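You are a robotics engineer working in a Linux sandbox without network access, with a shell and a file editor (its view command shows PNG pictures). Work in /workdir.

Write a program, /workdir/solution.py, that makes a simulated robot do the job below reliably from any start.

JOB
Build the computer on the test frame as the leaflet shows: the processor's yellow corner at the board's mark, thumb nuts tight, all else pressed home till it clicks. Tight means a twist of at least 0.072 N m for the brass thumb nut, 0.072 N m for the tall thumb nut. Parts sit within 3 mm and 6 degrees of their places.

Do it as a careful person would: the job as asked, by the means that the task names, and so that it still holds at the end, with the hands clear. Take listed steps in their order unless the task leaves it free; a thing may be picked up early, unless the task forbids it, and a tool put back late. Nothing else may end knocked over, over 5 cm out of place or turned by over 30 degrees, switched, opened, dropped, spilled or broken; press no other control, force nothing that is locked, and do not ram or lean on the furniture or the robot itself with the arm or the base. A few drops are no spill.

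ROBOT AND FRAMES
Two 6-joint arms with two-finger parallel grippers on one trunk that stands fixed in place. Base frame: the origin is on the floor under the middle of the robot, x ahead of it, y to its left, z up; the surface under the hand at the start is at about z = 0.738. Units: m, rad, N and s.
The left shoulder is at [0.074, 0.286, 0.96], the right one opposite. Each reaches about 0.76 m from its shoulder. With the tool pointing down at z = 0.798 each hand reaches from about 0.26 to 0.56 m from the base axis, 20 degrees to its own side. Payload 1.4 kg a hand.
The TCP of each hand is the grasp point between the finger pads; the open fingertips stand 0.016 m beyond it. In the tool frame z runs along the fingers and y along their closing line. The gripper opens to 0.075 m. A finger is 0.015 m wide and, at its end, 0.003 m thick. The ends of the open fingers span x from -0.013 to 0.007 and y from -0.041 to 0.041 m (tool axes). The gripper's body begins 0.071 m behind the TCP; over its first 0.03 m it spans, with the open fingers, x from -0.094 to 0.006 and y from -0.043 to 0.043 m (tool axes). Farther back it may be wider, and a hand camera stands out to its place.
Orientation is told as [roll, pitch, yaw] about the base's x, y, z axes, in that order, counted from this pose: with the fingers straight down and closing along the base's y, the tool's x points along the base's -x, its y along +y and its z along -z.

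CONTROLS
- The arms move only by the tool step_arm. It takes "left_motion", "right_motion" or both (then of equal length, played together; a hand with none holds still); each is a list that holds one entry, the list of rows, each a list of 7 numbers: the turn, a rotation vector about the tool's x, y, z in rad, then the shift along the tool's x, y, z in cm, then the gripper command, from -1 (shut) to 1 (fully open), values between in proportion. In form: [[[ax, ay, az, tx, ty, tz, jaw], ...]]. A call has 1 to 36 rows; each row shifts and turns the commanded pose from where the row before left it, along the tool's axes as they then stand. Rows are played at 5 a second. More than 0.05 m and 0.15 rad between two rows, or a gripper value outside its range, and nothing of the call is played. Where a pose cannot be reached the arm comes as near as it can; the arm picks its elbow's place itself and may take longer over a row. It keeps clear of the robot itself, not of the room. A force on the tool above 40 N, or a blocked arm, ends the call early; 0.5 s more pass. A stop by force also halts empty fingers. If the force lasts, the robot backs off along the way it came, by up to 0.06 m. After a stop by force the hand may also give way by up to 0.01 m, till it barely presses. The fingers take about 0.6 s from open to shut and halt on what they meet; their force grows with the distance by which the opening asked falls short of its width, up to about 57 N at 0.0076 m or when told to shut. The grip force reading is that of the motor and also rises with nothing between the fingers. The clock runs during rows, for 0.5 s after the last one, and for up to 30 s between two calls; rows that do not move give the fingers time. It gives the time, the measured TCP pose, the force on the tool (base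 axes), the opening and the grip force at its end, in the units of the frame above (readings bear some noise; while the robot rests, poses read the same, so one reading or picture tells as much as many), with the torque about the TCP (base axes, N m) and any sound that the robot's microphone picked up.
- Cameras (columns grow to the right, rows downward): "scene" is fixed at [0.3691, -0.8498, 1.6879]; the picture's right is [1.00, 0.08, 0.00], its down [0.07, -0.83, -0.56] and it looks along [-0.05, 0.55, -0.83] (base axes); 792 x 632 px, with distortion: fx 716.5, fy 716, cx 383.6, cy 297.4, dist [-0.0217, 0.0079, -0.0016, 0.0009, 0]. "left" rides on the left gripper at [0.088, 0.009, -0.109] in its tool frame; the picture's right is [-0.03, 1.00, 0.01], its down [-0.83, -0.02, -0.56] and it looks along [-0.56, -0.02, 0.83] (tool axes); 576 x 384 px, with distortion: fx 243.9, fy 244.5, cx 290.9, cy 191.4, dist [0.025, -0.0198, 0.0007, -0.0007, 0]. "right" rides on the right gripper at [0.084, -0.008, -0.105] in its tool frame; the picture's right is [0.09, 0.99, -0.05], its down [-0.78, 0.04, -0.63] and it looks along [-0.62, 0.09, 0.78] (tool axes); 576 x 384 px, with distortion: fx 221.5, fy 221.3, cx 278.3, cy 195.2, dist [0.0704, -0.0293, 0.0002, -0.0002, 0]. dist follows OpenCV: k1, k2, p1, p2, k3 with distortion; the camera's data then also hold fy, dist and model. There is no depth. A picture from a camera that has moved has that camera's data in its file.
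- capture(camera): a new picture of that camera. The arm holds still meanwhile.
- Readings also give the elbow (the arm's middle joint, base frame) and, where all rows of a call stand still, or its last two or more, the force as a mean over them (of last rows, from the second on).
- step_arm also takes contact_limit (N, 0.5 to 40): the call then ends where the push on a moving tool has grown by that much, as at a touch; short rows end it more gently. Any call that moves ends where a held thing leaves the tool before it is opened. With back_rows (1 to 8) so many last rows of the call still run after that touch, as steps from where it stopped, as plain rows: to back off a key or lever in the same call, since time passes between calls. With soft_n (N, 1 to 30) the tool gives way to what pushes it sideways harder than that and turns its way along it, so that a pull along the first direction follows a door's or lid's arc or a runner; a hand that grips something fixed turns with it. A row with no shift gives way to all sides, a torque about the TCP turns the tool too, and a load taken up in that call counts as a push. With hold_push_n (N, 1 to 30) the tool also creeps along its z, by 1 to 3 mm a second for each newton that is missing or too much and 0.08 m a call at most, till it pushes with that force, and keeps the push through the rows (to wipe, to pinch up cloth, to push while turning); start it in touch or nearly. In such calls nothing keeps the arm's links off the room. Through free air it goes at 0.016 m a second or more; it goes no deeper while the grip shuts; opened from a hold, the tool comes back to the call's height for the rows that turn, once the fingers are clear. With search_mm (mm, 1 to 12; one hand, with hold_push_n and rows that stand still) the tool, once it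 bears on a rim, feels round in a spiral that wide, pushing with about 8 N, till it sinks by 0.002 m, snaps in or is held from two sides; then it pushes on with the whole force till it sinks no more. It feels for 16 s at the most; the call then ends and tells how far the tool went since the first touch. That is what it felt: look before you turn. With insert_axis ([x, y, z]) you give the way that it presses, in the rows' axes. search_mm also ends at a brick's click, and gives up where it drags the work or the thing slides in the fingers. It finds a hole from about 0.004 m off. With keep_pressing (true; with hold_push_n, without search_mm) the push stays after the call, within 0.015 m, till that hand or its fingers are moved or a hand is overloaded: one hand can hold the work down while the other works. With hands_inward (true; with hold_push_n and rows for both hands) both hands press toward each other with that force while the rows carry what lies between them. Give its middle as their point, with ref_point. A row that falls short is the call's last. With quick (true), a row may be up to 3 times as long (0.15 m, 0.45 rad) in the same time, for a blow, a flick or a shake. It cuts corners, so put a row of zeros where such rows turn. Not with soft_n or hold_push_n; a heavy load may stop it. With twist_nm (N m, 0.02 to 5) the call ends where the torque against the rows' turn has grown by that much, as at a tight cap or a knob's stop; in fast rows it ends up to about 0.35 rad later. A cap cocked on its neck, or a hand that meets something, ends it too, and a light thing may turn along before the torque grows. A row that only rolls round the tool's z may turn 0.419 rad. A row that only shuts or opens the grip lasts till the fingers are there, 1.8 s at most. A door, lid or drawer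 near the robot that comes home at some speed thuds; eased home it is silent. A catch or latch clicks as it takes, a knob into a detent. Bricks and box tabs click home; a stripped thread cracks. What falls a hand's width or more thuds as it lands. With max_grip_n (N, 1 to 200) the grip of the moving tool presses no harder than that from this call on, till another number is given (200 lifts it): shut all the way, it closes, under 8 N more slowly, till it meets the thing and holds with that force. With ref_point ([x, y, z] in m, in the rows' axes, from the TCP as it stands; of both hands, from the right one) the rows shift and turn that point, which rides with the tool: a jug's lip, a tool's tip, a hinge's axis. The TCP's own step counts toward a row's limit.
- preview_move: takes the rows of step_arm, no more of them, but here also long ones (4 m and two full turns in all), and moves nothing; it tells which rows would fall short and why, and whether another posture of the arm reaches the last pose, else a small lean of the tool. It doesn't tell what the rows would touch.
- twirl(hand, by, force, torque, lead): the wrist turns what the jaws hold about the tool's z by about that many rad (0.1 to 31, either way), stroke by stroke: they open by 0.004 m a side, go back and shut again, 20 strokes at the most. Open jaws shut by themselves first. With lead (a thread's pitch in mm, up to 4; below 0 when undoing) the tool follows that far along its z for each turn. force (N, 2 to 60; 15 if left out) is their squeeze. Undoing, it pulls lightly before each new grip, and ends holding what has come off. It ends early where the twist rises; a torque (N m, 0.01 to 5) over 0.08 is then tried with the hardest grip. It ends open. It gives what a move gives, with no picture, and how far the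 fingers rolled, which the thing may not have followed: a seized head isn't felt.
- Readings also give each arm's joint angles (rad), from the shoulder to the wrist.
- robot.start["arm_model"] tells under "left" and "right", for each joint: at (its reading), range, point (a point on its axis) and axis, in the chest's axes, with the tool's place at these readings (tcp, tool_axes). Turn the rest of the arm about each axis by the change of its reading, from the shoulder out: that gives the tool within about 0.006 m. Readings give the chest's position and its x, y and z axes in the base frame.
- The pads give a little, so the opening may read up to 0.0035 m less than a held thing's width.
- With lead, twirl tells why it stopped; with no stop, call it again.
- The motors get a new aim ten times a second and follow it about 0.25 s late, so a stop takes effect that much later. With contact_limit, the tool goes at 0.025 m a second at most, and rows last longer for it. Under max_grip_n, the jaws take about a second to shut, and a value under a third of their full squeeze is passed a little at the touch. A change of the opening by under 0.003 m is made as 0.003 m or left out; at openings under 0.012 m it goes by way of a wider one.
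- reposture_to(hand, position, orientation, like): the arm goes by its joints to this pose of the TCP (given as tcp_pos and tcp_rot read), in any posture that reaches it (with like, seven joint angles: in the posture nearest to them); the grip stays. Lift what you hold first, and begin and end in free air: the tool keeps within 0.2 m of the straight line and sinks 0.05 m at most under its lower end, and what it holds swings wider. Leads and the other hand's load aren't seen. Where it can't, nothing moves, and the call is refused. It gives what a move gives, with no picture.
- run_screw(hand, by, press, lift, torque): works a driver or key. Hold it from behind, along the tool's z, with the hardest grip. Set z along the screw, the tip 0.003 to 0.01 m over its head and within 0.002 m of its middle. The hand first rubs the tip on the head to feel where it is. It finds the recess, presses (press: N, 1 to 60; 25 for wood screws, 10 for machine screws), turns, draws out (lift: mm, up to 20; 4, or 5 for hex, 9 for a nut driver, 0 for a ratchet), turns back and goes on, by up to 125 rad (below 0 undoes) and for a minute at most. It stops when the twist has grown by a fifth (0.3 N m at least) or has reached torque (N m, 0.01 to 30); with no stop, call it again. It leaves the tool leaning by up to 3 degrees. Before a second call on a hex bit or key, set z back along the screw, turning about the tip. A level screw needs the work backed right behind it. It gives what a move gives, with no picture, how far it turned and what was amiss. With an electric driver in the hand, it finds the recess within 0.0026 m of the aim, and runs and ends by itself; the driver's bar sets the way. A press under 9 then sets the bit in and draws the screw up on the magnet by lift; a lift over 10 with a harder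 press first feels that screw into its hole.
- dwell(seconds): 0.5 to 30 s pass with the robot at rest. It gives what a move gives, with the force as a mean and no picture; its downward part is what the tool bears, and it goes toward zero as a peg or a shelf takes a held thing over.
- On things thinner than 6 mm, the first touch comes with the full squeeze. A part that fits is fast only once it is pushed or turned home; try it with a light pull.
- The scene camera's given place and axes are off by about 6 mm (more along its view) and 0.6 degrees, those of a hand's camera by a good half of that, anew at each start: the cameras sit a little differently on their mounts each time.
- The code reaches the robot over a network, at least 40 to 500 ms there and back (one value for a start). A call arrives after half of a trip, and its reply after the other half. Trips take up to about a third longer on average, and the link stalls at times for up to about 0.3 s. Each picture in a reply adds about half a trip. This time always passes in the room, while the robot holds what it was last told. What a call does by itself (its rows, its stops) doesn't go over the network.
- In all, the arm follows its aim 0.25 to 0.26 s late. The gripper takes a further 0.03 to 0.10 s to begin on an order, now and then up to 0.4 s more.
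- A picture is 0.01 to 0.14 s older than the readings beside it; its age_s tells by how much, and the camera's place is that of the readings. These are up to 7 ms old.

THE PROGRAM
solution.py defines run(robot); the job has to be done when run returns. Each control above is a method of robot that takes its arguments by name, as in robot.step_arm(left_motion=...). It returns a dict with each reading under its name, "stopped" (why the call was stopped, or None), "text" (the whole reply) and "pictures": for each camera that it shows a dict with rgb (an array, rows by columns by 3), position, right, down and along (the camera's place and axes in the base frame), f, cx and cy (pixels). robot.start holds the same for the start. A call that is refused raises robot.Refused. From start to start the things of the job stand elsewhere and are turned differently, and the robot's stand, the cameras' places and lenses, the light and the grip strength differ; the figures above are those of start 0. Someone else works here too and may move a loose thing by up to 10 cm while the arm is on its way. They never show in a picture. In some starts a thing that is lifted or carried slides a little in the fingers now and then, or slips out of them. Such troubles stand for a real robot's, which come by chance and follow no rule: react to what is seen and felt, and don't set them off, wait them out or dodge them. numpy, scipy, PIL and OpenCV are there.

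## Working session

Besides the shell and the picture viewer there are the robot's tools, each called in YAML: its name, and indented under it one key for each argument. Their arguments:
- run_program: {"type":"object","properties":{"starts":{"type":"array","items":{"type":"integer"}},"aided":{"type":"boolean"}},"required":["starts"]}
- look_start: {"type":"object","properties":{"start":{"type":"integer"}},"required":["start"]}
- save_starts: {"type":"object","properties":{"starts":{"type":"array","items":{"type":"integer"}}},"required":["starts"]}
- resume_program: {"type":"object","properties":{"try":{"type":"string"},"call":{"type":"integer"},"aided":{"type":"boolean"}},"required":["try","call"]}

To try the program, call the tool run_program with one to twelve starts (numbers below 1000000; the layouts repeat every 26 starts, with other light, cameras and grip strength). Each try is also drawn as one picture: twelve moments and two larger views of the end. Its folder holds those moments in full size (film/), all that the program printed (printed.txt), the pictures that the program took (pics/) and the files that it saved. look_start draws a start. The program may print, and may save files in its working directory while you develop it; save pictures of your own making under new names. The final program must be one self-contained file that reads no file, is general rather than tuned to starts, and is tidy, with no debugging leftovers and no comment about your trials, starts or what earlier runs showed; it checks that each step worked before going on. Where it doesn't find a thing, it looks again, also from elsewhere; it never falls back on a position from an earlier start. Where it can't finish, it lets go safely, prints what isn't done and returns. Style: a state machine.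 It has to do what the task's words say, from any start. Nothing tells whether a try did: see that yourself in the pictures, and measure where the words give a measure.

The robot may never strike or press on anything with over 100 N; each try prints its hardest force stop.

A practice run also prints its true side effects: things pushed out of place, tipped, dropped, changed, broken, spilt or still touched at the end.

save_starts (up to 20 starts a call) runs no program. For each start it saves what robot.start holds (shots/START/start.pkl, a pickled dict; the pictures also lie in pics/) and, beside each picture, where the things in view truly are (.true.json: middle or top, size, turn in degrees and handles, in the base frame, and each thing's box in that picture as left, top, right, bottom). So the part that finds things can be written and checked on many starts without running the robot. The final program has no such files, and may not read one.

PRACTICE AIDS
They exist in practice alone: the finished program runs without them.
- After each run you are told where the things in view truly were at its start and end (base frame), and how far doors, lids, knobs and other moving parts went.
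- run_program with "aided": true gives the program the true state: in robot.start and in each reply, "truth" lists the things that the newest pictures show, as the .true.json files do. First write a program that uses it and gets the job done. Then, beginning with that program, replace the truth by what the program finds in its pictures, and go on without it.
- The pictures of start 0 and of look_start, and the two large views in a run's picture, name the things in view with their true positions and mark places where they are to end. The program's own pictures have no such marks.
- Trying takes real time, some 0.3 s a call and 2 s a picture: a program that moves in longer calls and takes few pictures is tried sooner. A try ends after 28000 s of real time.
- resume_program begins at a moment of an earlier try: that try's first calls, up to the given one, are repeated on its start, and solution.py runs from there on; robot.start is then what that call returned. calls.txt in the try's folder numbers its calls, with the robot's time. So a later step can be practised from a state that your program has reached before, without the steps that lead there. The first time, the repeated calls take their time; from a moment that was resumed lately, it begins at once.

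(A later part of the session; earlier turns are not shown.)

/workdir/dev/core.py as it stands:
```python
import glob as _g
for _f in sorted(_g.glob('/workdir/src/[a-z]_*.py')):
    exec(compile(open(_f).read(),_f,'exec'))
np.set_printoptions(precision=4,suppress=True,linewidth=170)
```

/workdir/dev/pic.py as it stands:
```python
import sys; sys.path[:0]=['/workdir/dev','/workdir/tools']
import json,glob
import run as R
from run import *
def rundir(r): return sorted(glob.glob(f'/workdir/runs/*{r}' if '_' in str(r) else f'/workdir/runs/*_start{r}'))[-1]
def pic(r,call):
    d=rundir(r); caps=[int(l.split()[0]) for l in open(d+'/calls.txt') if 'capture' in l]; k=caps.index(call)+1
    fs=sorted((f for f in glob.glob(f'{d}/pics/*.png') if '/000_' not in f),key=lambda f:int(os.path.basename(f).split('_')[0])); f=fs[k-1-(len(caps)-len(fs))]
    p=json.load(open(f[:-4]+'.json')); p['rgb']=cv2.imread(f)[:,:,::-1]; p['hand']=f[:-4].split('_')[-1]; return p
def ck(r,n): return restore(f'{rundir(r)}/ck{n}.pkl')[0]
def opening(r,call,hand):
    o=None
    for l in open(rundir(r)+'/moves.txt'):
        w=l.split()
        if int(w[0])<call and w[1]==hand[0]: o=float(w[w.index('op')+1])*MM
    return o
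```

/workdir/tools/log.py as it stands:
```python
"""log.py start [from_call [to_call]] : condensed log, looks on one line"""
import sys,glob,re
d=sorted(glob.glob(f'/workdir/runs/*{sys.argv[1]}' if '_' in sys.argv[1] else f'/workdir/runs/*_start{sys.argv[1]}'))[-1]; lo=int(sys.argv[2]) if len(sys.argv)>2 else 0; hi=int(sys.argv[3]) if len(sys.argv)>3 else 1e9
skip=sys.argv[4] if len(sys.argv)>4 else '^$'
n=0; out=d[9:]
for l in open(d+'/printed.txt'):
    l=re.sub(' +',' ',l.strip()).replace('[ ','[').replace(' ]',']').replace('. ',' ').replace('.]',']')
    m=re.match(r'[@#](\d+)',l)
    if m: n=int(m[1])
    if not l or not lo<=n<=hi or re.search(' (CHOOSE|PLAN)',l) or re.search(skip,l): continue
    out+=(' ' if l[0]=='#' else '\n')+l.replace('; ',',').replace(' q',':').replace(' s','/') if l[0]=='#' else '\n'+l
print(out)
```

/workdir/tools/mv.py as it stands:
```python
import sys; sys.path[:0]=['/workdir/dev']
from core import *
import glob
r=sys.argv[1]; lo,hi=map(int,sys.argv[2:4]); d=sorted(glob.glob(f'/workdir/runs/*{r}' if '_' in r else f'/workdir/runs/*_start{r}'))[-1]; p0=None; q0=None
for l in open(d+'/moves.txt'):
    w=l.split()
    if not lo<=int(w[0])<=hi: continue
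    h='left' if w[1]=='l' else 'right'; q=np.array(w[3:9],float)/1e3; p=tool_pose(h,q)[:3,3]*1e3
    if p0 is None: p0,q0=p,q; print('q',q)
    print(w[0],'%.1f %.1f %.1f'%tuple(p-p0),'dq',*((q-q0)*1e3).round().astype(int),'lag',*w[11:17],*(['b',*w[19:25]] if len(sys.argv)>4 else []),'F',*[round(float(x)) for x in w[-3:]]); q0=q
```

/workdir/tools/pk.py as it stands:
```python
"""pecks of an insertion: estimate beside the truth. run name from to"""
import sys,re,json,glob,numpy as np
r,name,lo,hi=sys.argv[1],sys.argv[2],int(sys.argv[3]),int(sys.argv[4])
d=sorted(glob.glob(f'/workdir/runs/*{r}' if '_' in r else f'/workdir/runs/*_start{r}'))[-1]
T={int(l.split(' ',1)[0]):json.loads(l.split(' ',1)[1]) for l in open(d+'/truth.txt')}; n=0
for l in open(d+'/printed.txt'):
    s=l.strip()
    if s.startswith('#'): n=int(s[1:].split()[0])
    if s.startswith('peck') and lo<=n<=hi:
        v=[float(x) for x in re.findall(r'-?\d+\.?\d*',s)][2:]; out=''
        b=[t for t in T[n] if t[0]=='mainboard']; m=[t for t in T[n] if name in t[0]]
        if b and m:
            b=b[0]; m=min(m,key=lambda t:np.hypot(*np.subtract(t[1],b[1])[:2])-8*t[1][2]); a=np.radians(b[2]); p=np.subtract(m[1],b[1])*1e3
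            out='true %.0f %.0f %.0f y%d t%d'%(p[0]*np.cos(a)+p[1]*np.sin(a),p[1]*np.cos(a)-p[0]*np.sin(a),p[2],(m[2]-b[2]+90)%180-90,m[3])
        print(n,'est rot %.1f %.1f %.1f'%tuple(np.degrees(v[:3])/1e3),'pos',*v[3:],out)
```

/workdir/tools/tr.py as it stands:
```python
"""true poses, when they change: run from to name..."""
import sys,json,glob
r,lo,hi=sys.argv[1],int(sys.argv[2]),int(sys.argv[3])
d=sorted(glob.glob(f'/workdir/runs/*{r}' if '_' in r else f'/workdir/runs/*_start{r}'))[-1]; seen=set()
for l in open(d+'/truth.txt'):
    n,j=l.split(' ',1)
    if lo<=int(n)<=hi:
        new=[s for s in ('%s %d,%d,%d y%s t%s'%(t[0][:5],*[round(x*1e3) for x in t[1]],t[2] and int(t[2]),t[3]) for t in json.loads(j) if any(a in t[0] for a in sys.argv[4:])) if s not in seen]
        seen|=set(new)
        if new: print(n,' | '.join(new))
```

```bash
cd /workdir && python3 tools/log.py 364 100 135 | cut -c1-330; python3 tools/pk.py 061_start364 processor 116 230 | cut -c1-100 | awk 'NR<9||NR>24'; python3 tools/log.py 364 212 290 | cut -c1-250; python3 tools/tr.py 061_start364 200 290 processor
```

```text
runs/061_start364
@102 t204 real563 CHECK mainboard #103 r test:73/6,mainb:68/0
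sits [4 -4.9 -1.2 -0.4 -0.4 0.7]
@103 t204 real564 TAKE processor 0.3 R0[0,0,1]= #105 r heat:70/28,stora -,cooli -,proce:81/9 #109 r proce:81/3 #111 r proce:76/3 #114 r proce:77/0 #116 r proce:75/88
held [1.3 -0.3 0.6] c708
@116 t218 real574 INSERT processor #118 r mainb:68/3,test:76/4,proce:72/10 #120 r mainb:67/16,test:76/3,proce:69/6 #123 r mainb:65/8,test:77/7,proce:74/2
peck 0.0 0.0 [4.5 15.1 3.2 -1.7 -0 2.1] #126 r mainb:68/8,test:77/8,proce:75/2
peck -0.0 0.0 [6.1 4.5 0.3 0.8 0.4 2]
witness 3.0 #131 l mainb:46/4,test:68/18,proce:42/1 #132 r mainb:69/3,test:74/5,proce:77/4
peck 0.0 -0.0 [6.9 3.3 -0.3 0.4 0.1 2.2] #135 l mainb:47/1,test:68/10,proce:43/1
123 est rot 0.3 0.9 0.2 pos -1.7 -0.0 2.1 true -6 11 -6 y1 t2
126 est rot 0.3 0.3 0.0 pos 0.8 0.4 2.0 true -4 11 -6 y0 t1
132 est rot 0.4 0.2 -0.0 pos 0.4 0.1 2.2 true -4 11 -6 y0 t1
136 est rot -0.0 0.8 0.1 pos -1.0 -1.1 2.4 true -6 10 -6 y1 t1
140 est rot 0.5 0.1 -0.1 pos 1.4 1.1 2.2 true -3 12 -6 y1 t2
144 est rot -0.2 0.9 0.1 pos -2.7 -2.2 2.5 true -7 9 -6 y1 t1
147 est rot 0.3 -0.1 -0.0 pos 3.9 1.9 2.2 true -1 13 -6 y1 t2
150 est rot 0.7 0.5 0.3 pos -0.3 2.7 2.0 true -5 13 -7 y1 t2
201 est rot -0.7 -0.3 -0.1 pos -1.6 -1.8 2.6 true -6 9 -6 y0 t1
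204 est rot -0.8 -0.0 0.1 pos -0.3 -0.7 2.6 true -5 10 -6 y1 t1
207 est rot -0.2 -0.0 0.0 pos -1.4 1.2 2.5 true -6 12 -6 y1 t0
210 est rot -0.1 0.3 -0.3 pos -1.1 -0.6 2.4 true -6 10 -6 y0 t0
runs/061_start364 #217 l mainb:70/16
witness 4.6 #219 l proce NO:38/1
@224 t365 real769 FIND processor
found [379 -217 753] up [0 -0 1] w0.81 c229
@228 t371 real776 TAKE processor 0.3 R0[0,0,1]= #230 r mainb:71/3,heat:71/17,proce:68/21 #233 r proce:74/16 #236 r proce:74/25
take: the jaws stopped at 0.0 mm on the processor
@243 t393 real789 RECOVER processor #248 r mainb:75/14
@248 t399 real792 FIND processor
found [362 -219 743] up [0 0 1] w0.77 c4 #254 r proce:74/1
plan: no way brings the processor to its seat
@254 t410 real802 RECOVER processor #258 r mainb:72/3
@258 t415 real805 FIND processor
found [360 -221 753] up [-0 0 1] w0.76 c145
@262 t422 real811 TAKE processor 0.4 R10[0,0,1]= #264 r mainb:70/4,heat:67/8,proce:74/22 #268 r proce:75/18 #270 r proce:76/16
take: the jaws stopped at 31.4 mm on the processor
@277 t437 real821 RECOVER processor #283 r mainb:74/13
END @283 t444 real825
201 proce 437,-78,772 y169 t1
204 proce 436,-79,772 y170 t1
207 proce 437,-81,772 y170 t0
210 proce 437,-79,772 y169 t0
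217 proce 180,-483,969 y122 t6
226 proce 384,-222,740 y179 t0
248 proce 366,-222,740 y179 t0
283 proce 368,-222,740 y179 t0
```

```bash
cd /workdir && cat src/c_parts.py
```

```text
# ---------------------------------------------------------------------------------------------
# The kit: how each part looks (mm at full size, standing as it is built in) and how it is held
# ---------------------------------------------------------------------------------------------

CORNERS = [(-1, -1), (1, -1), (1, 1), (-1, 1)]
STUDS = [(-78, -78), (78, -78), (78, 78), (-78, 56)]
POSTS = [(-50, 12), (40, 12)]


def frame_solids():
    solids = [box(105, 99.5, (8.1, 13.2), "slate"), box(45, (89.2, 97.3), film(13.2), "yellow")]
    for (x, y), (a, b) in zip(STUDS, CORNERS):
        solids += [rod(x, y, 3.6, (13.2, 25.2), "brass"), rod(x, y, (1.5, 1.1), (25.2, 35.5), "steel", 6),
                   rod(90 * a, 85 * b, 9, (0, 8.1), "black", 8)]
    return solids


def board_solids():
    solids = [box(85, 85, (0, 1.6), "green"),
              box(44.8, (63.5, 85), (1.6, 31.2), "mirror"), box(44.8, (63.5, 85), film(31.2), "steel"),
              box(about(-5, 23.4), about(12, 23.4), (1.6, 4.5), "white"),
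              box(about(-5, 17), about(12, 17), film(4.5), "gold"),
              prism([(-37, -20), (-28, -20), (-37, -11)], film(1.6), "yellow"),
              box(about(68.5, 2.8), about(16, 15), (1.6, 6.3), "white"),
              box(about(-73, 3.7), about(2, 23.2), (1.6, 8.4), "white"),
              box(about(-73, 1), about(2, 20.5), film(8.4), "black"),
              box(7.8, about(-78, 4), (1.6, 13.3), "mirror"), box(7.8, about(-78, 4), film(13.3), "steel"),
              box(6.3, about(-78, 2.5), film(13.3, 2), "mirror")]
    solids += [box(68.3, about(y, 3.8), (1.6, 8.3), "black") for y in (-36, -60)]
    solids += [rod(-4.3 + 10.55 * k, 52.1, 2.6, (1.6, 7.5), "steel", 8) for k in range(-3, 4)]
    for x, y in POSTS:
        solids += [rod(x, y, 4, (1.6, 12.5), "black"), rod(x, y, 1.5, (12.5, 24.5), "steel", 6)]
    for a, b in CORNERS:
        solids += [box((-5 + a * 13.1, -5 + a * 23.4), (12 + b * 20.6, 12 + b * 23.4), (4.5, 7.1), "white"),
                   box((-5 + a * 20.6, -5 + a * 23.4), (12 + b * 13.1, 12 + b * 20.6), (4.5, 7.1), "white")]
    return solids


def nut_solids(length, material):
    return [rod(0, 0, 5.8, (0, 1.7), material), rod(0, 0, 4.15, (1.7, length - 11), material),
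            rod(0, 0, 6.5, (length - 11, length), material), rod(0, 0, 1.7, (-0.02, length + 0.02), "shade", 8)]


def processor_solids():
    return [box(20, 20, (0, 1.6), "green"), box(16.85, 16.85, (1.6, 4.3), "mirror"),
            box(16.85, 16.85, film(4.3), "steel"),
            prism([(-15.8, -15.8), (-7, -15.8), (-15.8, -7)], film(4.3, 2), "yellow")]


def storage_solids():
    solids = [box(6.35, 16.6, (0, 5), "black"), box(11, 30, (5, 6.6), "green"), box(11, 28, (6.6, 8.6), "copper")]
    solids += [box((11 * a, 11.02 * a), 28, (6.6, 15), "mirror") for a in (-1, 1)]
    return solids + [box(about(5 * k, 1), 28, (8.6, 15), "copper") for k in range(-2, 3)]


def sink_solids():
    solids = [box(19, 19, (0, 7), "steel"), box(30.3, 30, (7, 30.3), "mirror"), box(30.3, 30, film(30.3), "fins")]
    solids += [rod(25 * a, 25 * b, (1.6, 1), (30.3, 36), "steel", 6) for a, b in CORNERS]
    for a in (-1, 1):
        solids += [box((19 * a, 53 * a), 7.8, (4.8, 6.4), "steel"), rod(45 * a, 0, 2.1, film(6.4), "shade", 8)]
    return solids


def fan_solids():
    return [box(30, 30, (0, 15), "black"), rod(0, 0, 25, film(15), "blades", 16), rod(0, 0, 11, film(15, 2), "orange")]


def guard_solids():
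    solids = [box(30, 30, (5.4, 10), "white"), box(26.5, 26.5, film(10), "shade"),
              box(1, 26.5, film(10, 10), "white"), box(26.5, 1, film(10, 10), "white")]
    for k, radius in enumerate((26, 20, 13.5, 7)):
        solids += [rod(0, 0, radius + 1, film(10, 2 * k + 2), "white", 20),
                   rod(0, 0, radius - 1, film(10, 2 * k + 3), "shade", 20)]
    for a, b in CORNERS:
        solids += [box((20.5 * a, 26.5 * a), (20.5 * b, 26.5 * b), film(10, 10), "white"),
                   rod(25 * a, 25 * b, (0.9, 1.5), (0, 5.4), "white", 6)]
    return solids


def memory_solids():
    return [box(66.7, 0.6, (0, 29.6), "green"), box(64, 3.45, (7, 31.5), "red"),
            box((-65, 7), 0.62, (0.3, 3.5), "gold"), box((10, 65), 0.62, (0.3, 3.5), "gold"),
            box((-58, -19.5), (-3.47, -3.45), (10, 26.5), "white")]


def card_solids():
    solids = [box(0.7, 34, (7.1, 46.2), "blue"), box(3.85, (-16, 6.4), (20.2, 42), "black"),
              box(5.9, (17.3, 34.9), (14.2, 30.1), "steel")]
    for start, end in ((-20, -10.2), (-7.8, 20)):
        solids += [box(0.7, (start, end), (0, 7.1), "blue"), box(0.72, (start + 1, end - 1), (0.6, 4.1), "gold")]
    return solids


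def stick_solids():
    return [box(6, 2.25, (0, 11), "steel"), box(8.05, 3.85, (11, 43), "yellow")]


def tray_solids():
    solids = [box(79.8, 49.9, (0, 3.4), "grey"),
              box(about(50, 10.4), about(-32.1, 6.9), (3.4, 12.6), "grey"), box(about(50, 6.3), about(-32.1, 2.5), film(12.6), "black")]
    for x, y, half, slit in ((0, 38.2, 69.5, 67), (0, 4.9, 69.5, 67), (-35, -32.1, 24.9, 21)):
        solids += [box(about(x, half), about(y, 4.8), (3.4, 10.2), "grey"), box(about(x, slit), about(y, 0.9), film(10.2), "black")]
    return solids


def carrier_solids():
    """Round, so as to cover the square carrier however it is turned under the processor."""
    return [rod(0, 0, 38, (0, 2.6), "black"), rod(0, 0, 18, (2.6, 11.1), "black")]


def shoulder_bar_solids():
    return [box((0, 155), about(80 * k, 40), (790, 850), "finger") for k in range(-5, 6)]


def finger_solids(opening):
    rings = [(14, -4.4, 6.6, 0, 2.5), (0, -16, 7.3, -0.1, 4.6), (-14, -28, 7.3, 0.6, 7.2), (-43, -70, 6.6, 4, 20)]
    solids = []
    for side in (-1, 1):
        corners = [[(x, side * (opening / MM / 2 + y), z) for x, y in ((x0, y0), (x1, y0), (x1, y1), (x0, y1))]
                   for z, x0, x1, y0, y1 in rings]
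        solids += [Solid(a, b, "finger") for a, b in zip(corners, corners[1:])]
    return solids


def palm_solids(opening):
    """Roughly, what else of a hand may hide things."""
    half = opening / MM / 2
    roots = [box((-90, 8), (side * (half - 1), side * (half + 28)), (-75, -39), "finger") for side in (-1, 1)]
    return roots + [box((-98, 8), 46, (-210, -58), "finger")]


class Grasp:
    """The jaws close on a point of the part. bite is where that point lies in the tool's axes: toward the corner
    of the fingertips that is lowest as the part is taken, standing or lying."""

    def __init__(self, point, closing, width, depth, lean, cost, lying):
        self.point, self.width, self.lean, self.cost = np.array(point) * MM, width * MM, lean, cost
        tipping = lean - lying * np.copysign(np.pi / 2, lean)
        self.bite = np.array([np.clip(2.7 * tipping, -1, 1) * (depth - 3) / 2 * (depth >= TIP) - 0.5, 0, depth]) * MM
        self.hand = closing @ turn(1, np.pi - lean) @ shift(-self.bite)

    def tool(self, scale):
        return shift(self.point * scale) @ self.hand


def pinch(points, closings, width, depth, leans=range(-60, 61, 10), cost=0.0, lying=False):
    """Grasps from either side. A lean above zero lowers the camera; the first point is the best."""
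    return [Grasp(point, closing @ side, width, depth, lean * DEG, cost + norm(np.subtract(point, points[0])) / 25, lying)
            for point in points for closing in closings for side in yaws(2) for lean in leans]


UPRIGHT, OVERTURNED = np.eye(4), turn(0, np.pi)
ON_X_FACES = [turn(1, -np.pi / 2), turn(1, np.pi / 2)]
ON_Y_FACES = [turn(0, -np.pi / 2), turn(0, np.pi / 2)]
ALONG_X, ALONG_Y, ALONG_Z = [turn(2, np.pi / 2)], [np.eye(4)], [turn(0, np.pi / 2)]
ACROSS_Z = [turn(2, np.pi / 2) @ turn(0, np.pi / 2)]
DEEP, MIDWAY, TIP, VERY_TIP, END = 4, 10, 12, 14, 16
ALL_ROUND, FINE = range(-140, 141, 10), range(-55, 56, 5)


class Kind:
    """A sort of part.

    turns: in how many ways round it fits its seat. lookalikes: turns about its middle that hardly change its
    outline. rests: how it is laid out; tumbles: how else it may lie after a fall; stable: the numbers of those
    of both in which it may be set down. perch: how high its holder keeps it (mm); wobble: how far it may tilt
    as it lies (degrees). squeeze: grip force (N). mouth: how far above its seat it meets its guides (mm).
    handed: whether it is thin and may pass from hand to hand. weight: in N, where it makes an arm sag.
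    deck: the height of a broad face on which a fallen part may come to lie (mm).
    """

    def __init__(self, name, solids, grasps=(), turns=1, lookalikes=(), rests=(UPRIGHT,), tumbles=(), stable=(0,),
                 perch=0.0, wobble=0.5, squeeze=30, mouth=0.0, clicks=True, handed=False, weight=0.0, deck=0.0):
        self.name, self.shape, self.grasps, self.stable = name, Shape(solids), list(grasps), stable
        self.turns, self.rests, self.usual_rests = yaws(turns), np.array([*rests, *tumbles]), len(rests)
        self.lookalikes = shift(self.shape.middle) @ np.array([UPRIGHT, *lookalikes]) @ shift(-self.shape.middle)
        self.perch, self.wobble, self.squeeze, self.mouth = perch * MM, wobble, squeeze, mouth * MM
        self.clicks, self.handed, self.weight, self.deck = clicks, handed, weight, deck * MM
        self.presses = pinch([(0, 0, self.shape.high[2] / MM)], yaws(24)[:12], 0, END, range(-30, 61, 10), 3 * handed)
        self.presses += [grasp for grasp in self.grasps if handed and norm(grasp.point[:2]) < 0.01]


def nut_kind(name, length, material):
    head = [(0, 0, length - 5.5)]
    grasps = (pinch(head, ALONG_Y, 12.8, MIDWAY, range(-30, 31, 10)) + pinch(head, ALONG_Y, 12.8, TIP, range(-135, 136, 5), 0.2, True)
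              + pinch([(0, 0, length / 2)], ALONG_Z, length, TIP, [0], 0.6))
    return Kind(name, nut_solids(length, material), grasps, turns=24, lookalikes=[OVERTURNED],
                rests=[ON_X_FACES[0], UPRIGHT], tumbles=[OVERTURNED], stable=(0, 1), wobble=1.5, squeeze=20, mouth=9,
                clicks=False)


FRAME = Kind("test frame", frame_solids(), [grasp for x, y in STUDS for grasp in pinch([(x, y, 20)], yaws(16)[:8], 7.2, MIDWAY)],
             lookalikes=yaws(4)[1:], wobble=0.05, squeeze=57, weight=2.6, deck=13.2)
BOARD = Kind("mainboard", board_solids(),
             pinch([(x, 74.2, 21) for x in (0, -30, 30)], ALONG_Y, 21.5, DEEP)
             + pinch([(x, -36, 6) for x in (0, -30, 30, -55, 55)], ALONG_Y, 7.6, TIP, cost=1.5)
             + [grasp for x, y in POSTS for grasp in pinch([(x, y, 8.5)], yaws(16)[:8], 8, MIDWAY, cost=2)],
             wobble=0.05, squeeze=57, mouth=10.3, clicks=False, weight=2.6, deck=3)
BRASS_NUT = nut_kind("brass thumb nut", 20, "brass")
TALL_NUT = nut_kind("tall thumb nut", 36, "black")
PROCESSOR = Kind("processor", processor_solids(), pinch([(x, 0, 1.4) for x in (0, -8, 8)], ALONG_Y, 40, VERY_TIP)
                 + pinch([(0, y, 1.4) for y in (0, -8, 8)], ALONG_X, 40, VERY_TIP),
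                 lookalikes=yaws(4)[1:], perch=11.2, squeeze=15, mouth=2.6, clicks=False)
STORAGE = Kind("storage module", storage_solids(), pinch([(0, y, 10.5) for y in (0, -20, 20)], ALONG_X, 22, MIDWAY)
               + pinch([(0, 0, 10)], ALONG_Y, 60, MIDWAY, cost=0.5), turns=2, mouth=4.5)
SINK = Kind("heat sink", sink_solids(), pinch([(0, 0, 22)], ALONG_X + ALONG_Y, 60.4, DEEP)
            + [grasp for way in yaws(4)[:2] for x in (-22, 22)
               for grasp in pinch(apply(way, [(x, 0, 23)]), [way], 60.4, MIDWAY, FINE, 1)],
            turns=2, squeeze=40, mouth=10.8, clicks=False, weight=1.0)
FAN = Kind("cooling fan", fan_solids(), pinch([(x, 0, 9) for x in (0, -12, 12, -24, 24)], ALONG_Y, 60, MIDWAY, FINE),
           turns=4, mouth=5.7)
GUARD = Kind("fan guard", guard_solids(), pinch([(x, 0, 8) for x in (0, -12, 12, -24, 24)], ALONG_Y, 60, VERY_TIP, FINE),
             turns=4, squeeze=20, mouth=5.4)
MEMORY = Kind("memory module", memory_solids(), pinch([(x, 0, 23) for x in (0, -25, 25)], ALONG_Y, 6.9, DEEP)
              + pinch([(x, 0, 25) for x in (0, -45, 45, -58, 58)], ALONG_Y, 6.9, MIDWAY, range(-65, 66, 10), 0.2)
              + [grasp for x in (-48, 48) for grasp in pinch([(x, 0, 15.7)], ACROSS_Z, 31.5, VERY_TIP, ALL_ROUND, 3, True)]
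              + [grasp for x in (-45, 45) for grasp in pinch([(x, 0, 19)], ALONG_Y, 6.9, DEEP, [-130, -110, -90, -70, 70, 90, 110, 130], 1)],
              lookalikes=yaws(2)[1:], tumbles=ON_Y_FACES, stable=(), perch=3.5, squeeze=40, mouth=6, handed=True)
STICK = Kind("boot stick", stick_solids(), pinch([(0, 0, 33)], ALONG_Y, 7.7, DEEP) + pinch([(0, 0, 33)], ALONG_X, 16.1, DEEP)
             + pinch([(0, 0, z) for z in (37, 14)], ALONG_X, 16.1, VERY_TIP, ALL_ROUND, 0.5, True),
             turns=2, tumbles=ON_Y_FACES[:1], stable=(0, 1), perch=3.5, mouth=10, handed=True)
CARD = Kind("network card", card_solids(), pinch([(0, -4, 34)], ALONG_X, 7.7, DEEP) + pinch([(0, -5, 36)], ALONG_X, 7.7, MIDWAY, cost=0.2)
            + [grasp for x in (-4, 4) for grasp in pinch([(x, 26.1, 22.1)], ALONG_Y + ALONG_Z, 16.8, VERY_TIP, ALL_ROUND, 1, True)],
            lookalikes=[turn(1, np.pi)], rests=ON_X_FACES, stable=(0, 1), wobble=5, mouth=6.5, handed=True)
TRAY = Kind("slotted stand", tray_solids(), pinch([(-35, -32.1, 7)], ALONG_X, 49.8, VERY_TIP, FINE)
            + pinch([(-35, -32.1, 7)], ALONG_Y, 9.6, VERY_TIP, cost=0.5) + pinch([(50, -32.1, 8)], ALONG_X, 20.8, VERY_TIP, FINE, 1),
            lookalikes=yaws(2)[1:], wobble=0.05, squeeze=40, deck=5)
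CARRIER = Kind("chip carrier", carrier_solids())
SHOULDER_BAR = Shape(shoulder_bar_solids())
NUTS = (BRASS_NUT, TALL_NUT)
KIT = [FRAME, BOARD, GUARD, CARD, FAN, STORAGE, SINK, TRAY, MEMORY, MEMORY, STICK, PROCESSOR, CARRIER,
       *[BRASS_NUT] * 4, *[TALL_NUT] * 2]
```

```bash
cd /workdir && cat tools/raw.py | head -20; python3 tools/raw.py 3 4 061_start364:116:280,215,70 061_start364:132:280,215,70 061_start364:131:290,120,70
```

```text
"""raw.py cols scale run:call[:x,y,half] ... (x,y,half in overlay pixels) -> v/a.png"""
import sys; sys.path[:0]=['/workdir/dev']
from pic import *
c,s=int(sys.argv[1]),float(sys.argv[2]); ims=[]
for a in sys.argv[3:]:
    r,n,*k=a.split(':'); im=cv2.resize(View(pic(r,int(n)),1,None).rgb[:,:,::-1].clip(0,255),None,fx=2,fy=2,interpolation=cv2.INTER_CUBIC); im=(255*(im.clip(0,255)/255)**.75).astype(np.uint8)
    if k: x,y,h=map(int,k[0].split(',')); im=cv2.getRectSubPix(im,(3*h,2*h),(x,y))
    im=cv2.resize(im,(int(576*s),int(384*s)),interpolation=cv2.INTER_AREA if im.shape[1]>576*s else cv2.INTER_CUBIC); cv2.putText(im,f'{r}:{n}',(4,14),0,.5,(0,255,255),1); ims.append(im)
while len(ims)%c: ims.append(ims[0]*0)
cv2.imwrite('/workdir/v/a.png',np.vstack([np.hstack(ims[i:i+c]) for i in range(0,len(ims),c)]))
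```

```bash
cd /workdir && python3 tools/raw.py 2 1 061_start364:116:570,460,150 061_start364:132:570,460,150 061_start364:131:590,240,90 061_start364:219; grep -n "^11[4-6] \|^12[0-2] \|^20[89] \|^21[0-6] " runs/061_start364/moves.txt | sed 's/.*:\([0-9]* .\).*| op/\1 op/' | tr '\n' ';'; grep scale runs/061_start364/printed.txt
```

```text
115 r op 34.4 F 0.1 0.2 -2.2;121 r op 34.4 F -1.6 0.1 3.3;122 r op 34.4 F 0.3 1.0 5.7;208 r op 34.2 F 2.6 1.7 4.9;209 r op 34.2 F 5.6 1.3 7.5;211 l op 60.0 F -1.8 1.4 0.4;212 r op 34.2 F 4.8 1.7 7.4;213 r op 34.2 F 4.1 1.2 -2.2;214 r op 34.2 F 2.4 -3.1 1.2;215 l op 60.0 F 0.2 0.6 -0.5;216 l op 60.0 F 1.1 0.5 -2.8;   scale 0.944 missing []
```

View /workdir/v/a.png

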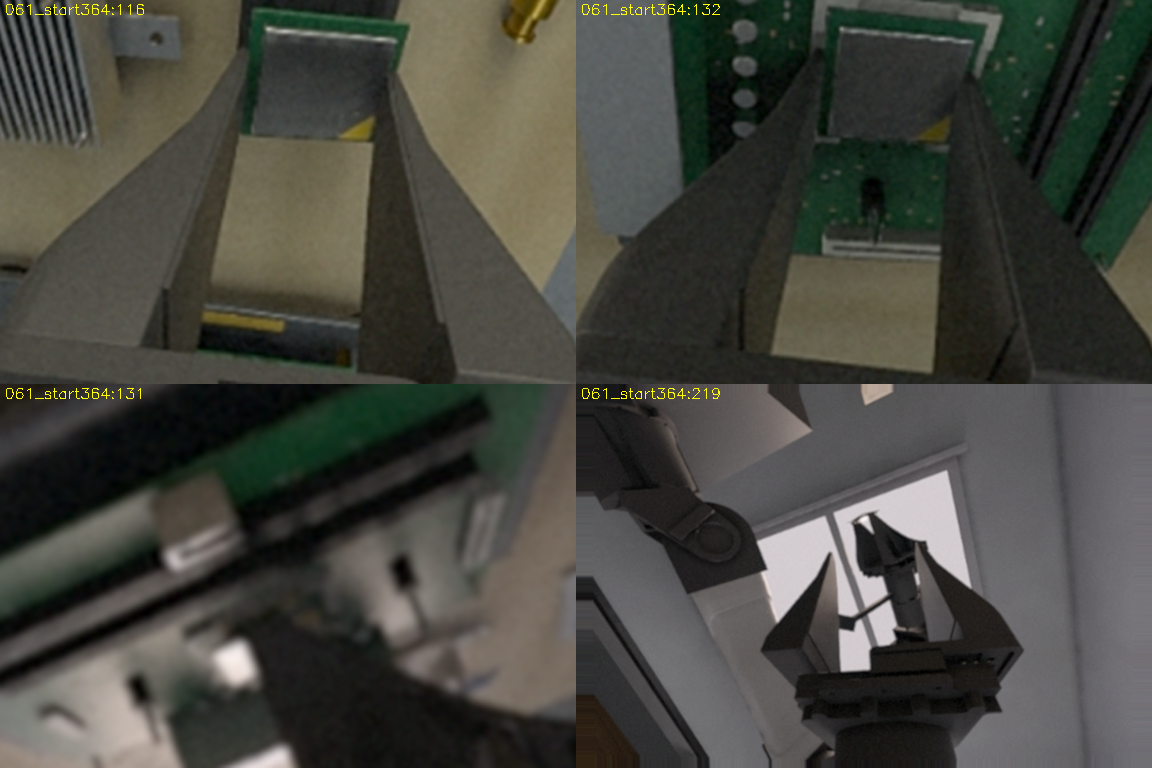

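```bash
cd /workdir && python3 tools/log.py 378 420 660 "^press" | cut -c1-300; python3 tools/tr.py 061_start378 420 660 memory yellow | cut -c1-120 | head -60
```

```text
runs/061_start378 #421 r mainb:68/8,heat:58/5,cooli:76/2,test:79/13,fan g:59/17 #423 r mainb:66/4,heat:60/4,cooli:66/1,test:79/9,fan g:63/1 #426 r mainb:68/6,heat:59/5,cooli:60/5,test:81/13,fan g:73/19
peck 0.0 0.0 [0.1 -11.4 4.8 0.3 0 1.3]
!! 430 ['heard: snap']
@436 t841 real1067 CHECK fan guard
@436 t841 real1068 TAKE boot stick 2.6 R0[0,0,33]_L10[0,0,33]= #438 r/lott:72/6,netwo:69/2,boot NO:16/14
take: the boot stick is not where it was
@438 t847 real1072 RECOVER boot stick #442 r mainb:70/5 #444 r/lott:68/1
@444 t857 real1078 FIND boot stick
found [555 -226 755] up [-0 -1 -0] w0.68 cinf #450 r/lott:76/6,memor:40/57 #452 r/lott:77/5,memor:44/72 #454 r/lott:61/5,memor NO:19/43
@454 t884 real1102 TAKE memory module 12.7 R-5[0,0,25]=L-90[-45,0,19]=R-30[25,0,23]= #456 r/lott:50/3,mainb -,netwo:62/1,memor NO:38/34
take: the memory module is not where it was
@456 t896 real1108 RECOVER memory module #460 r mainb:68/2 #462 r/lott:71/3
@462 t906 real1114 FIND memory module
found [580 -140 769] up [-0.3 0.3 0.9] w0.37 c119
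@466 t916 real1127 TAKE memory module 17.8 R65[0,0,25]=L-25[45,0,25]=R110[-45,0,19]=L5[0,0,25]= #468 r/lott:61/83,mainb:57/28,netwo -,memor NO:31/115
take: the memory module is not where it was
@468 t927 real1133 RECOVER memory module #472 r mainb:67/21 #474 r/lott:66/22
@474 t940 real1141 FIND memory module
found [578 -148 770] up [-0 -0.1 1] w0.69 c0 #480 r/lott:66/11,memor:61/16 #482 r/lott:73/2,memor:49/98
@482 t962 real1155 TAKE memory module 6.1 R-40[25,0,23]= #484 r/lott:63/2,mainb -,netwo -,memor:41/35 #487 r/lott:71/1,memor NO:26/9 #492 r/lott:65/4,memor NO:26/13 #499 r memor:64/9
loose 77.6 -0.7 0.0
loose 65.6 -0.5 3.9 #504 r memor:64/3
held [-0.8 -0.9 8.6] c282
@504 t994 real1188 INSERT memory module #506 r mainb:69/6,test:81/11,memor:57/6 #511 r mainb:71/6,test:81/11,memor:43/3 #517 r mainb:70/5,test:80/15,memor:56/25
peck 0.0 0.0 [10.2 -21.4 5.8 -3.5 0.5 -1.2] #521 r mainb:70/5,test:80/6,memor:53/23
peck -0.0 0.0 [-0.7 121.5 -4.2 -2.9 0.5 5.6]
witness 3.3 #529 l mainb:61/2,test:70/2,memor:50/12 #530 r mainb:72/5,test:79/3,memor:41/102
peck 0.0 -0.0 [2.2 -23.5 -5.8 1.5 2.9 -1.6] #535 l mainb:60/1,test:70/3,memor:57/1 #536 r mainb:71/8,test:79/8,memor:61/36
insert: the memory module has slid too far in the fingers
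@536 t1046 real1268 RECOVER memory module #542 l mainb:66/8
witness 3.6 #544 l memor NO:33/3
@549 t1086 real1301 FIND memory module
found [416 -176 769] up [0 -0 1] w0.27 c176
@557 t1105 real1318 TAKE memory module 5.7 R-30[25,0,23]= #559 r/lott:77/0,netwo -,memor:75/64 #561 r memor:74/27 #566 r memor:68/4 #571 r memor:68/4 #573 r memor:72/1
held [-0.2 0.3 0.1] c161
@573 t1131 real1336 INSERT memory module #575 r mainb:67/9,test:81/2,memor:53/3 #579 r mainb:73/11,test:81/2,memor:50/3 #584 r mainb:71/6,test:80/7,memor:55/3
peck 0.0 0.0 [1.8 -5.6 2.5 0.5 -1.1 0.8] #598 r mainb:70/7,test:80/5,memor:52/12
@601 t1175 real1394 CHECK memory module #602 r mainb:70/4,test:81/1,memor:49/5
sits [34.8 -7.9 -28 -0.2 -1.2 -1]
@602 t1175 real1396 PRESS memory module #606 l mainb:73/5,slott:81/5,memor:67/39 #611 l mainb:70/5,memor:60/3 #616 l mainb:69/3,memor:54/4 #623 l memor:54/1
@636 t1228 real1448 CHECK memory module #637 l mainb:67/3,test:77/17,memor:65/15
sits [-15.5 21.5 -6.4 -2.5 -1.1 -10.2] #639 l mainb:65/5,test:72/2,memor NO:25/27
sits [-15.5 21.3 -6.4 -2.5 -1.1 -10.1] #641 l mainb:61/2,test:73/7,memor NO:24/18
sits [-15.4 21.3 -6.5 -2.5 -1.1 -10.1]
check: the memory module does not sit on its seat
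@641 t1239 real1458 RECOVER memory module #645 l mainb:72/0 #649 r/lott:72/7
@649 t1257 real1468 FIND memory module
END @658 t1286 real1488
421 memor 585,-129,764 y84 t121 | memor 611,-146,769 y-96 t0 | yello 561,-220,756 y77 t92
499 memor 590,-129,769 y82 t172
502 memor 586,-129,772 y82 t173 | memor 607,-146,769 y-98 t0 | yello 556,-221,755 y80 t90
504 memor 584,-129,796 y82 t173
506 memor 492,85,809 y105 t169
511 memor 495,87,807 y105 t170
517 memor 496,90,798 y105 t179
521 memor 496,84,798 y105 t179
529 memor 499,81,797 y105 t180
535 memor 495,79,797 y105 t180
542 memor 173,-466,955 y123 t151
571 memor 425,-172,765 y120 t180
573 memor 424,-173,794 y120 t180
575 memor 497,79,820 y-75 t177
579 memor 497,76,809 y-74 t177
584 memor 496,75,800 y-75 t177
598 memor 496,77,799 y-74 t179
602 memor 497,78,797 y-74 t180
623 memor 494,77,797 y-74 t180
637 memor 504,80,795 y-75 t141
```

```bash
cd /workdir && python3 tools/tr.py 061_start378 0 421 memory yellow heat processor | cut -c1-200 | head -24; python3 tools/log.py 378 106 135 "^press" | cut -c1-200;  python3 tools/log.py 378 215 246 "^press" | cut -c1-200
```

```text
1 proce 707,-233,762 y-59 t0 | heat  454,-216,766 y-85 t0 | memor 573,-126,769 y79 t5 | memor 610,-145,769 y-96 t1
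36 yello 528,-200,774 y88 t0
125 proce 707,-233,762 y-60 t0
146 proce 706,-233,791 y-60 t0
148 proce 540,99,800 y-74 t7
150 proce 537,94,787 y-75 t1
153 proce 537,94,783 y-74 t0
156 proce 537,93,783 y-74 t0
163 proce 539,94,780 y-75 t0
182 proce 540,93,780 y-75 t0
226 heat  452,-217,794 y-85 t0
233 heat  524,-156,770 y-97 t14 | memor 574,-127,769 y79 t6 | memor 611,-145,769 y-96 t0 | yello 561,-220,756 y76 t92
321 heat  525,-157,770 y-97 t14 | memor 574,-127,769 y79 t7
323 heat  524,-156,797 y-97 t14 | memor 585,-129,764 y84 t121 | memor 611,-146,769 y-96 t0
325 heat  386,-33,786 y-150 t3
332 heat  387,-36,766 y-150 t0
352 heat  388,-37,798 y-150 t0
354 heat  538,93,822 y106 t1
356 heat  537,94,816 y106 t1
361 heat  539,94,799 y106 t1
365 heat  539,94,799 y105 t0
402 yello 561,-220,756 y77 t92
runs/061_start378 #108 r proce:67/8
@108 t271 real618 TAKE processor 2.8 R50[0,0,1]= #110 r/lott:65/6,netwo -,proce:66/3 #113 r proce:64/0 #115 r proce:59/4
take: the jaws stopped at 31.1 mm on the processor
@119 t286 real631 RECOVER processor #125 r mainb:74/8
@125 t297 real638 FIND processor
found [700 -239 764] up [-0 0 1] w0.67 c238
@129 t309 real645 TAKE processor 3.2 R50[0,-8,1]= #131 r/lott:69/5,netwo -,proce:64/4
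runs/061_start378
@215 t451 real768 CHECK storage module
@215 t451 real768 TAKE heat sink 1.9 R50[0,0,22]= #217 r/lott:69/3,cooli:81/0,netwo:64/1,heat:58/8 #219 r heat:59/12 #221 r heat:53/0 #224 r heat:56/1 #226 r heat:58/6
held [0.2 -0.1 0.5] cinf
@226 t466 real781 INSERT heat sink
!! 227 ['stopped in row 7 (right hand): the held thing left the tool; the commanded pose is now the measured one']
insert: the right arm was stopped: stopped in row 7 (right hand): the held thing left the tool; the commanded pose is now the measured one
@227 t470 real784 RECOVER heat sink #233 l mainb:73/3
@237 t495 real796 FIND heat sink
@245 t513 real809 SURVEY heat sink
scale 0.939 missing []
```

```bash
cd /workdir && python3 tools/log.py 368 225 262 "^press" | cut -c1-260; python3 tools/pk.py 061_start368 heat 239 380 | cut -c1-100 | awk 'NR<6||NR>26'; python3 tools/log.py 368 350 400 "^press" | cut -c1-200 | tail -14
```

```text
runs/061_start368
@226 t388 real736 CHECK storage module
@226 t388 real737 TAKE heat sink 4.1 R45[0,-22,23]= #228 r/lott:74/5,netwo:64/7,mainb:57/3,heat:65/29 #230 r heat:52/11 #232 r heat:55/17 #237 r heat:55/8 #239 r heat:46/63
held [0.2 -1.2 -0.3] cinf
@239 t406 real751 INSERT heat sink #241 r mainb:63/19,test:75/51,heat:49/28 #246 r mainb:59/10,test:64/20,heat:46/16 #249 r mainb:58/15,test:57/3,heat:47/15
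peck 0.0 0.0 [-16.7 6.5 -14 -0.3 -5.6 11.7] #252 r mainb:59/5,test:63/5,heat:45/12
peck -0.0 0.0 [-27 16.7 -13.1 -0 -6.1 11.2]
witness 3.1 #257 l mainb:67/1,test:72/6,heat:69/38 #258 r mainb:62/14,test:65/2,heat:46/6
peck 0.0 -0.0 [-26 26.8 -12.6 0.2 -9.1 10.8] #261 l mainb:66/1,test:71/6,heat:68/8 #262 r mainb:61/8,test:68/5,heat:48/2
peck 0.0 0.0 [-38.4 31.8 -17.7 0.4 -8.9 10.8]
249 est rot -1.0 0.4 -0.8 pos -0.3 -5.6 11.7 true -5 4 23 y-1 t1
252 est rot -1.5 1.0 -0.8 pos -0.0 -6.1 11.2 true -5 4 22 y-1 t2
258 est rot -1.5 1.5 -0.7 pos 0.2 -9.1 10.8 true -4 3 22 y-1 t2
262 est rot -2.2 1.8 -1.0 pos 0.4 -8.9 10.8 true -3 4 21 y-2 t3
266 est rot -2.1 1.9 -1.2 pos 0.4 -8.8 10.7 true -3 4 21 y-2 t3
354 est rot -2.0 2.6 -2.0 pos 1.4 -8.1 9.8 true -3 4 21 y-3 t3
358 est rot -1.9 2.6 -2.1 pos 1.5 -8.1 9.8 true -3 4 21 y-3 t3
runs/061_start368 #350 r mainb:61/1,test:61/10,heat:47/3
peck -0.0 -0.0 [-30.9 44.8 -35.9 1.5 -8.3 9.9] #353 l mainb:66/0,test:72/3,heat:63/2 #354 r mainb:61/1,test:62/10,heat:48/12
peck 1.9 -0.9 [-34.9 44.9 -34.6 1.4 -8.1 9.8] #357 l mainb:66/0,test:72/4,heat:66/3 #358 r mainb:61/2,test:60/16,heat:47/3
peck -0.8 1.9 [-32.4 45.4 -36.8 1.5 -8.1 9.8]
insert: the heat sink does not go into its seat
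@358 t567 real1050 RECOVER heat sink #365 l mainb:69/15
witness 3.9 #367 l heat NO:31/5
@373 t609 real1084 FIND heat sink
found [464 -423 768] up [0 -0 1] w0.31 cinf
@377 t619 real1091 TAKE heat sink 2.4 R50[0,0,22]= #379 r cooli:81/1,netwo:62/5,fan g:53/52,heat:53/79 #381 r heat:55/12 #386 r heat:56/30 #392 r heat:55/2 #394 r heat:55/2
held [1 0.3 0.2] cinf
@394 t638 real1106 INSERT heat sink #396 r mainb:64/15,test:68/11,heat:53/60 #398 r mainb:66/6,test -,heat:55/3
```

```bash
cd /workdir && python3 tools/log.py 389 170 205 "^press" | cut -c1-260; python3 tools/pk.py 061_start389 storage 185 400 | cut -c1-100 | awk 'NR<8||NR>26'; python3 tools/log.py 389 300 400 "^press" | cut -c1-200 | grep -A14 "does not go"
```

```text
runs/061_start389 #170 l mainb:67/8,test:72/4,proce:72/1
sits [2.2 2.2 -1.4 0.2 0.2 0.7]
@170 t344 real663 TAKE storage module 4.2 L30[0,0,10]=~7 #172 l mainb:62/3,stora:65/8 #174 l/tora:60/3 #177 l/tora:48/5 #183 l/tora:44/16 #185 l/tora:50/4
held [-2.8 0.5 -2.2] cinf
@185 t365 real678 INSERT storage module #187 l mainb:67/11,test -,stora:46/4 #190 l mainb:66/18,test -,stora:44/7 #193 l mainb:67/21,test -,stora:47/3
peck 0.0 0.0 [9.3 -9.1 0.4 0.9 0.2 6] #196 l mainb:65/8,test -,stora:45/2
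peck -0.0 0.0 [7.4 -2.6 -1 0.4 -0.3 5.9]
witness 5.5 #201 r mainb:65/2,test:73/3,stora:59/12 #202 l mainb:65/5,test -,stora:46/2
peck 0.0 -0.0 [5.5 -13.1 -0.9 1.8 -0.6 5.9] #205 r mainb:68/0,test:71/1,stora:56/10
193 est rot 0.5 -0.5 0.0 pos 0.9 0.2 6.0 true 68 14 -1 y0 t3
196 est rot 0.4 -0.1 -0.1 pos 0.4 -0.3 5.9 true 68 14 -1 y0 t2
202 est rot 0.3 -0.8 -0.1 pos 1.8 -0.6 5.9 true 69 14 -1 y0 t3
206 est rot 0.4 -0.4 -0.0 pos 0.2 -0.1 5.9 true 68 14 -1 y0 t2
210 est rot 0.5 -0.4 -0.1 pos -0.8 0.2 5.8 true 67 14 -1 y0 t2
214 est rot 0.4 -0.1 0.0 pos 0.1 -0.4 5.8 true 68 13 -1 y0 t2
230 est rot 0.5 -0.5 -0.1 pos 1.2 0.0 5.8 true 69 14 -1 y0 t2
334 est rot -0.5 -0.7 -0.3 pos 4.2 -2.6 5.6 true 72 11 -1 y0 t3
337 est rot 0.6 -0.8 -0.2 pos -0.5 1.8 5.4 true 67 15 -1 y0 t3
376 est rot 0.2 -0.1 -0.1 pos 0.0 0.0 0.9 true 64 14 -5 y0 t2
insert: the storage module does not go into its seat
@337 t582 real991 RECOVER storage module #344 r mainb:72/8
witness 5.2 #346 r/tora NO:39/14
@351 t619 real1020 FIND storage module
found [504 581 760] up [0 0 1] w0.43 cinf
@355 t631 real1028 TAKE storage module 2.7 L30[0,0,10]= #357 l/tora:65/6 #360 l/tora:64/6 #362 l/tora:50/2 #366 l/tora:48/10 #368 l/tora:54/6
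held [-0.4 -0.2 0.2] cinf
@368 t650 real1042 INSERT storage module #370 l mainb:66/11,test -,stora:46/8 #373 l mainb:65/52,test -,stora:48/5 #376 l mainb:66/55,test -,stora:44/4
peck 0.0 0.0 [3.2 -0.9 -1.1 0 0 0.9]
!! 381 ['heard: snap']
@386 t677 real1073 CHECK storage module
@386 t677 real1075 TAKE heat sink 3.4 R30[0,0,22]_L20[0,0,22]= #388 r fan g -,cooli:76/2,heat:75/7 #390 r heat:75/9 #393 r heat:75/12 #398 r heat:72/6 #400 r heat:71/3
held [-0.8 0.3 0.8] cinf
@400 t696 real1088 SET_DOWN heat sink
```

```bash
cd /workdir && python3 tools/mv.py 061_start368 240 268 | cut -c1-130 | head -24; sed -n 1,12p tools/o.py | cut -c1-200 | head -3; python3 tools/o.py 2 1 061_start389:183:570,440,170 061_start389:202:570,440,170 061_start389:201:570,230,130 061_start389:376:570,440,170;  grep "^18[1-4] \|^36[5-7] " runs/061_start389/moves.txt | sed 's/^\([0-9]* .\).*| op/\1 op/' | tr '\n' ';'; grep scale runs/061_start389/printed.txt
```

```text
q [ 0.475  0.923 -0.354 -1.33   0.264  0.22 ]
240 0.0 0.0 0.0 dq 0 0 0 0 0 0 lag -1 4 1 -35 10 2 F -5 -2 1
242 -1.0 -1.3 -10.4 dq -2 17 6 -12 3 0 lag -6 6 6 -50 18 7 F -2 -1 2
243 -1.0 -0.9 -9.1 dq 0 -3 2 -2 2 0 lag -1 -28 4 -54 17 7 F 4 2 -1
244 -1.1 -1.0 -9.3 dq 0 -1 3 -3 0 0 lag -1 -22 -4 -58 20 8 F 4 2 0
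245 -1.4 0.2 -9.3 dq 2 1 -1 -1 0 0 lag -2 -16 -21 -61 22 7 F -6 -4 -1
247 -1.6 -0.4 -10.8 dq -1 0 7 -8 0 -5 lag -1 32 5 -47 12 6 F 2 1 7
248 -1.9 -1.3 -12.3 dq -1 2 0 2 -1 -2 lag 0 44 15 -1 5 8 F 0 0 7
250 -1.1 -1.3 -11.4 dq -3 8 -23 24 8 -2 lag 2 36 3 -61 10 10 F 0 -1 8
251 -1.9 -1.7 -12.6 dq 0 1 1 2 0 0 lag 2 48 13 -14 3 10 F -6 -3 6
253 -1.3 -1.1 -11.6 dq -1 2 -7 4 5 -3 lag 0 36 6 -67 14 7 F -2 -1 4
254 -1.8 -1.8 -12.9 dq -2 2 0 2 4 -2 lag 1 48 16 -23 3 10 F -8 -4 6
255 -406.6 477.1 152.5 dq 517 -976 615 1128 -226 -147 lag 6 -12 14 4 8 4 F 0 0 1
256 -44.1 122.8 87.1 dq -1194 827 -839 -373 -557 -335 lag 0 21 -24 2 -9 -12 F -6 2 -2
259 -1.5 0.5 -11.8 dq 681 159 196 -729 779 477 lag 7 36 8 -79 -2 18 F -6 -5 8
260 -2.2 0.5 -13.0 dq 1 1 1 1 -2 0 lag 8 50 18 -36 -9 18 F -6 -6 7
263 -1.5 0.7 -11.9 dq -1 -3 5 -9 2 -4 lag 10 38 5 -74 -3 21 F 3 -1 7
264 -2.0 0.7 -12.8 dq 1 1 0 2 -3 -2 lag 9 51 15 -34 -7 23 F -4 -5 8
267 -1.3 1.2 -11.6 dq 0 -1 0 -4 1 -1 lag 10 38 3 -72 -2 24 F 1 -1 7
268 -1.7 0.7 -13.1 dq 0 2 0 2 -2 0 lag 9 51 13 -30 -7 24 F -8 -6 8
"""o.py cols scale run:call[:x,y,half] ... -> v/a.png"""
import sys,glob,cv2,numpy as np
c,s=int(sys.argv[1]),float(sys.argv[2]); ims=[]
181 l op 75.0 F -1.8 1.5 1.8;182 l op 55.7 F 1.2 -0.8 -0.5;184 l op 55.7 F -0.5 1.1 -4.0;365 l op 55.7 F 4.0 2.8 0.2;367 l op 55.7 F -1.0 -0.4 -2.7;   scale 0.943 missing ['boot stick']
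```

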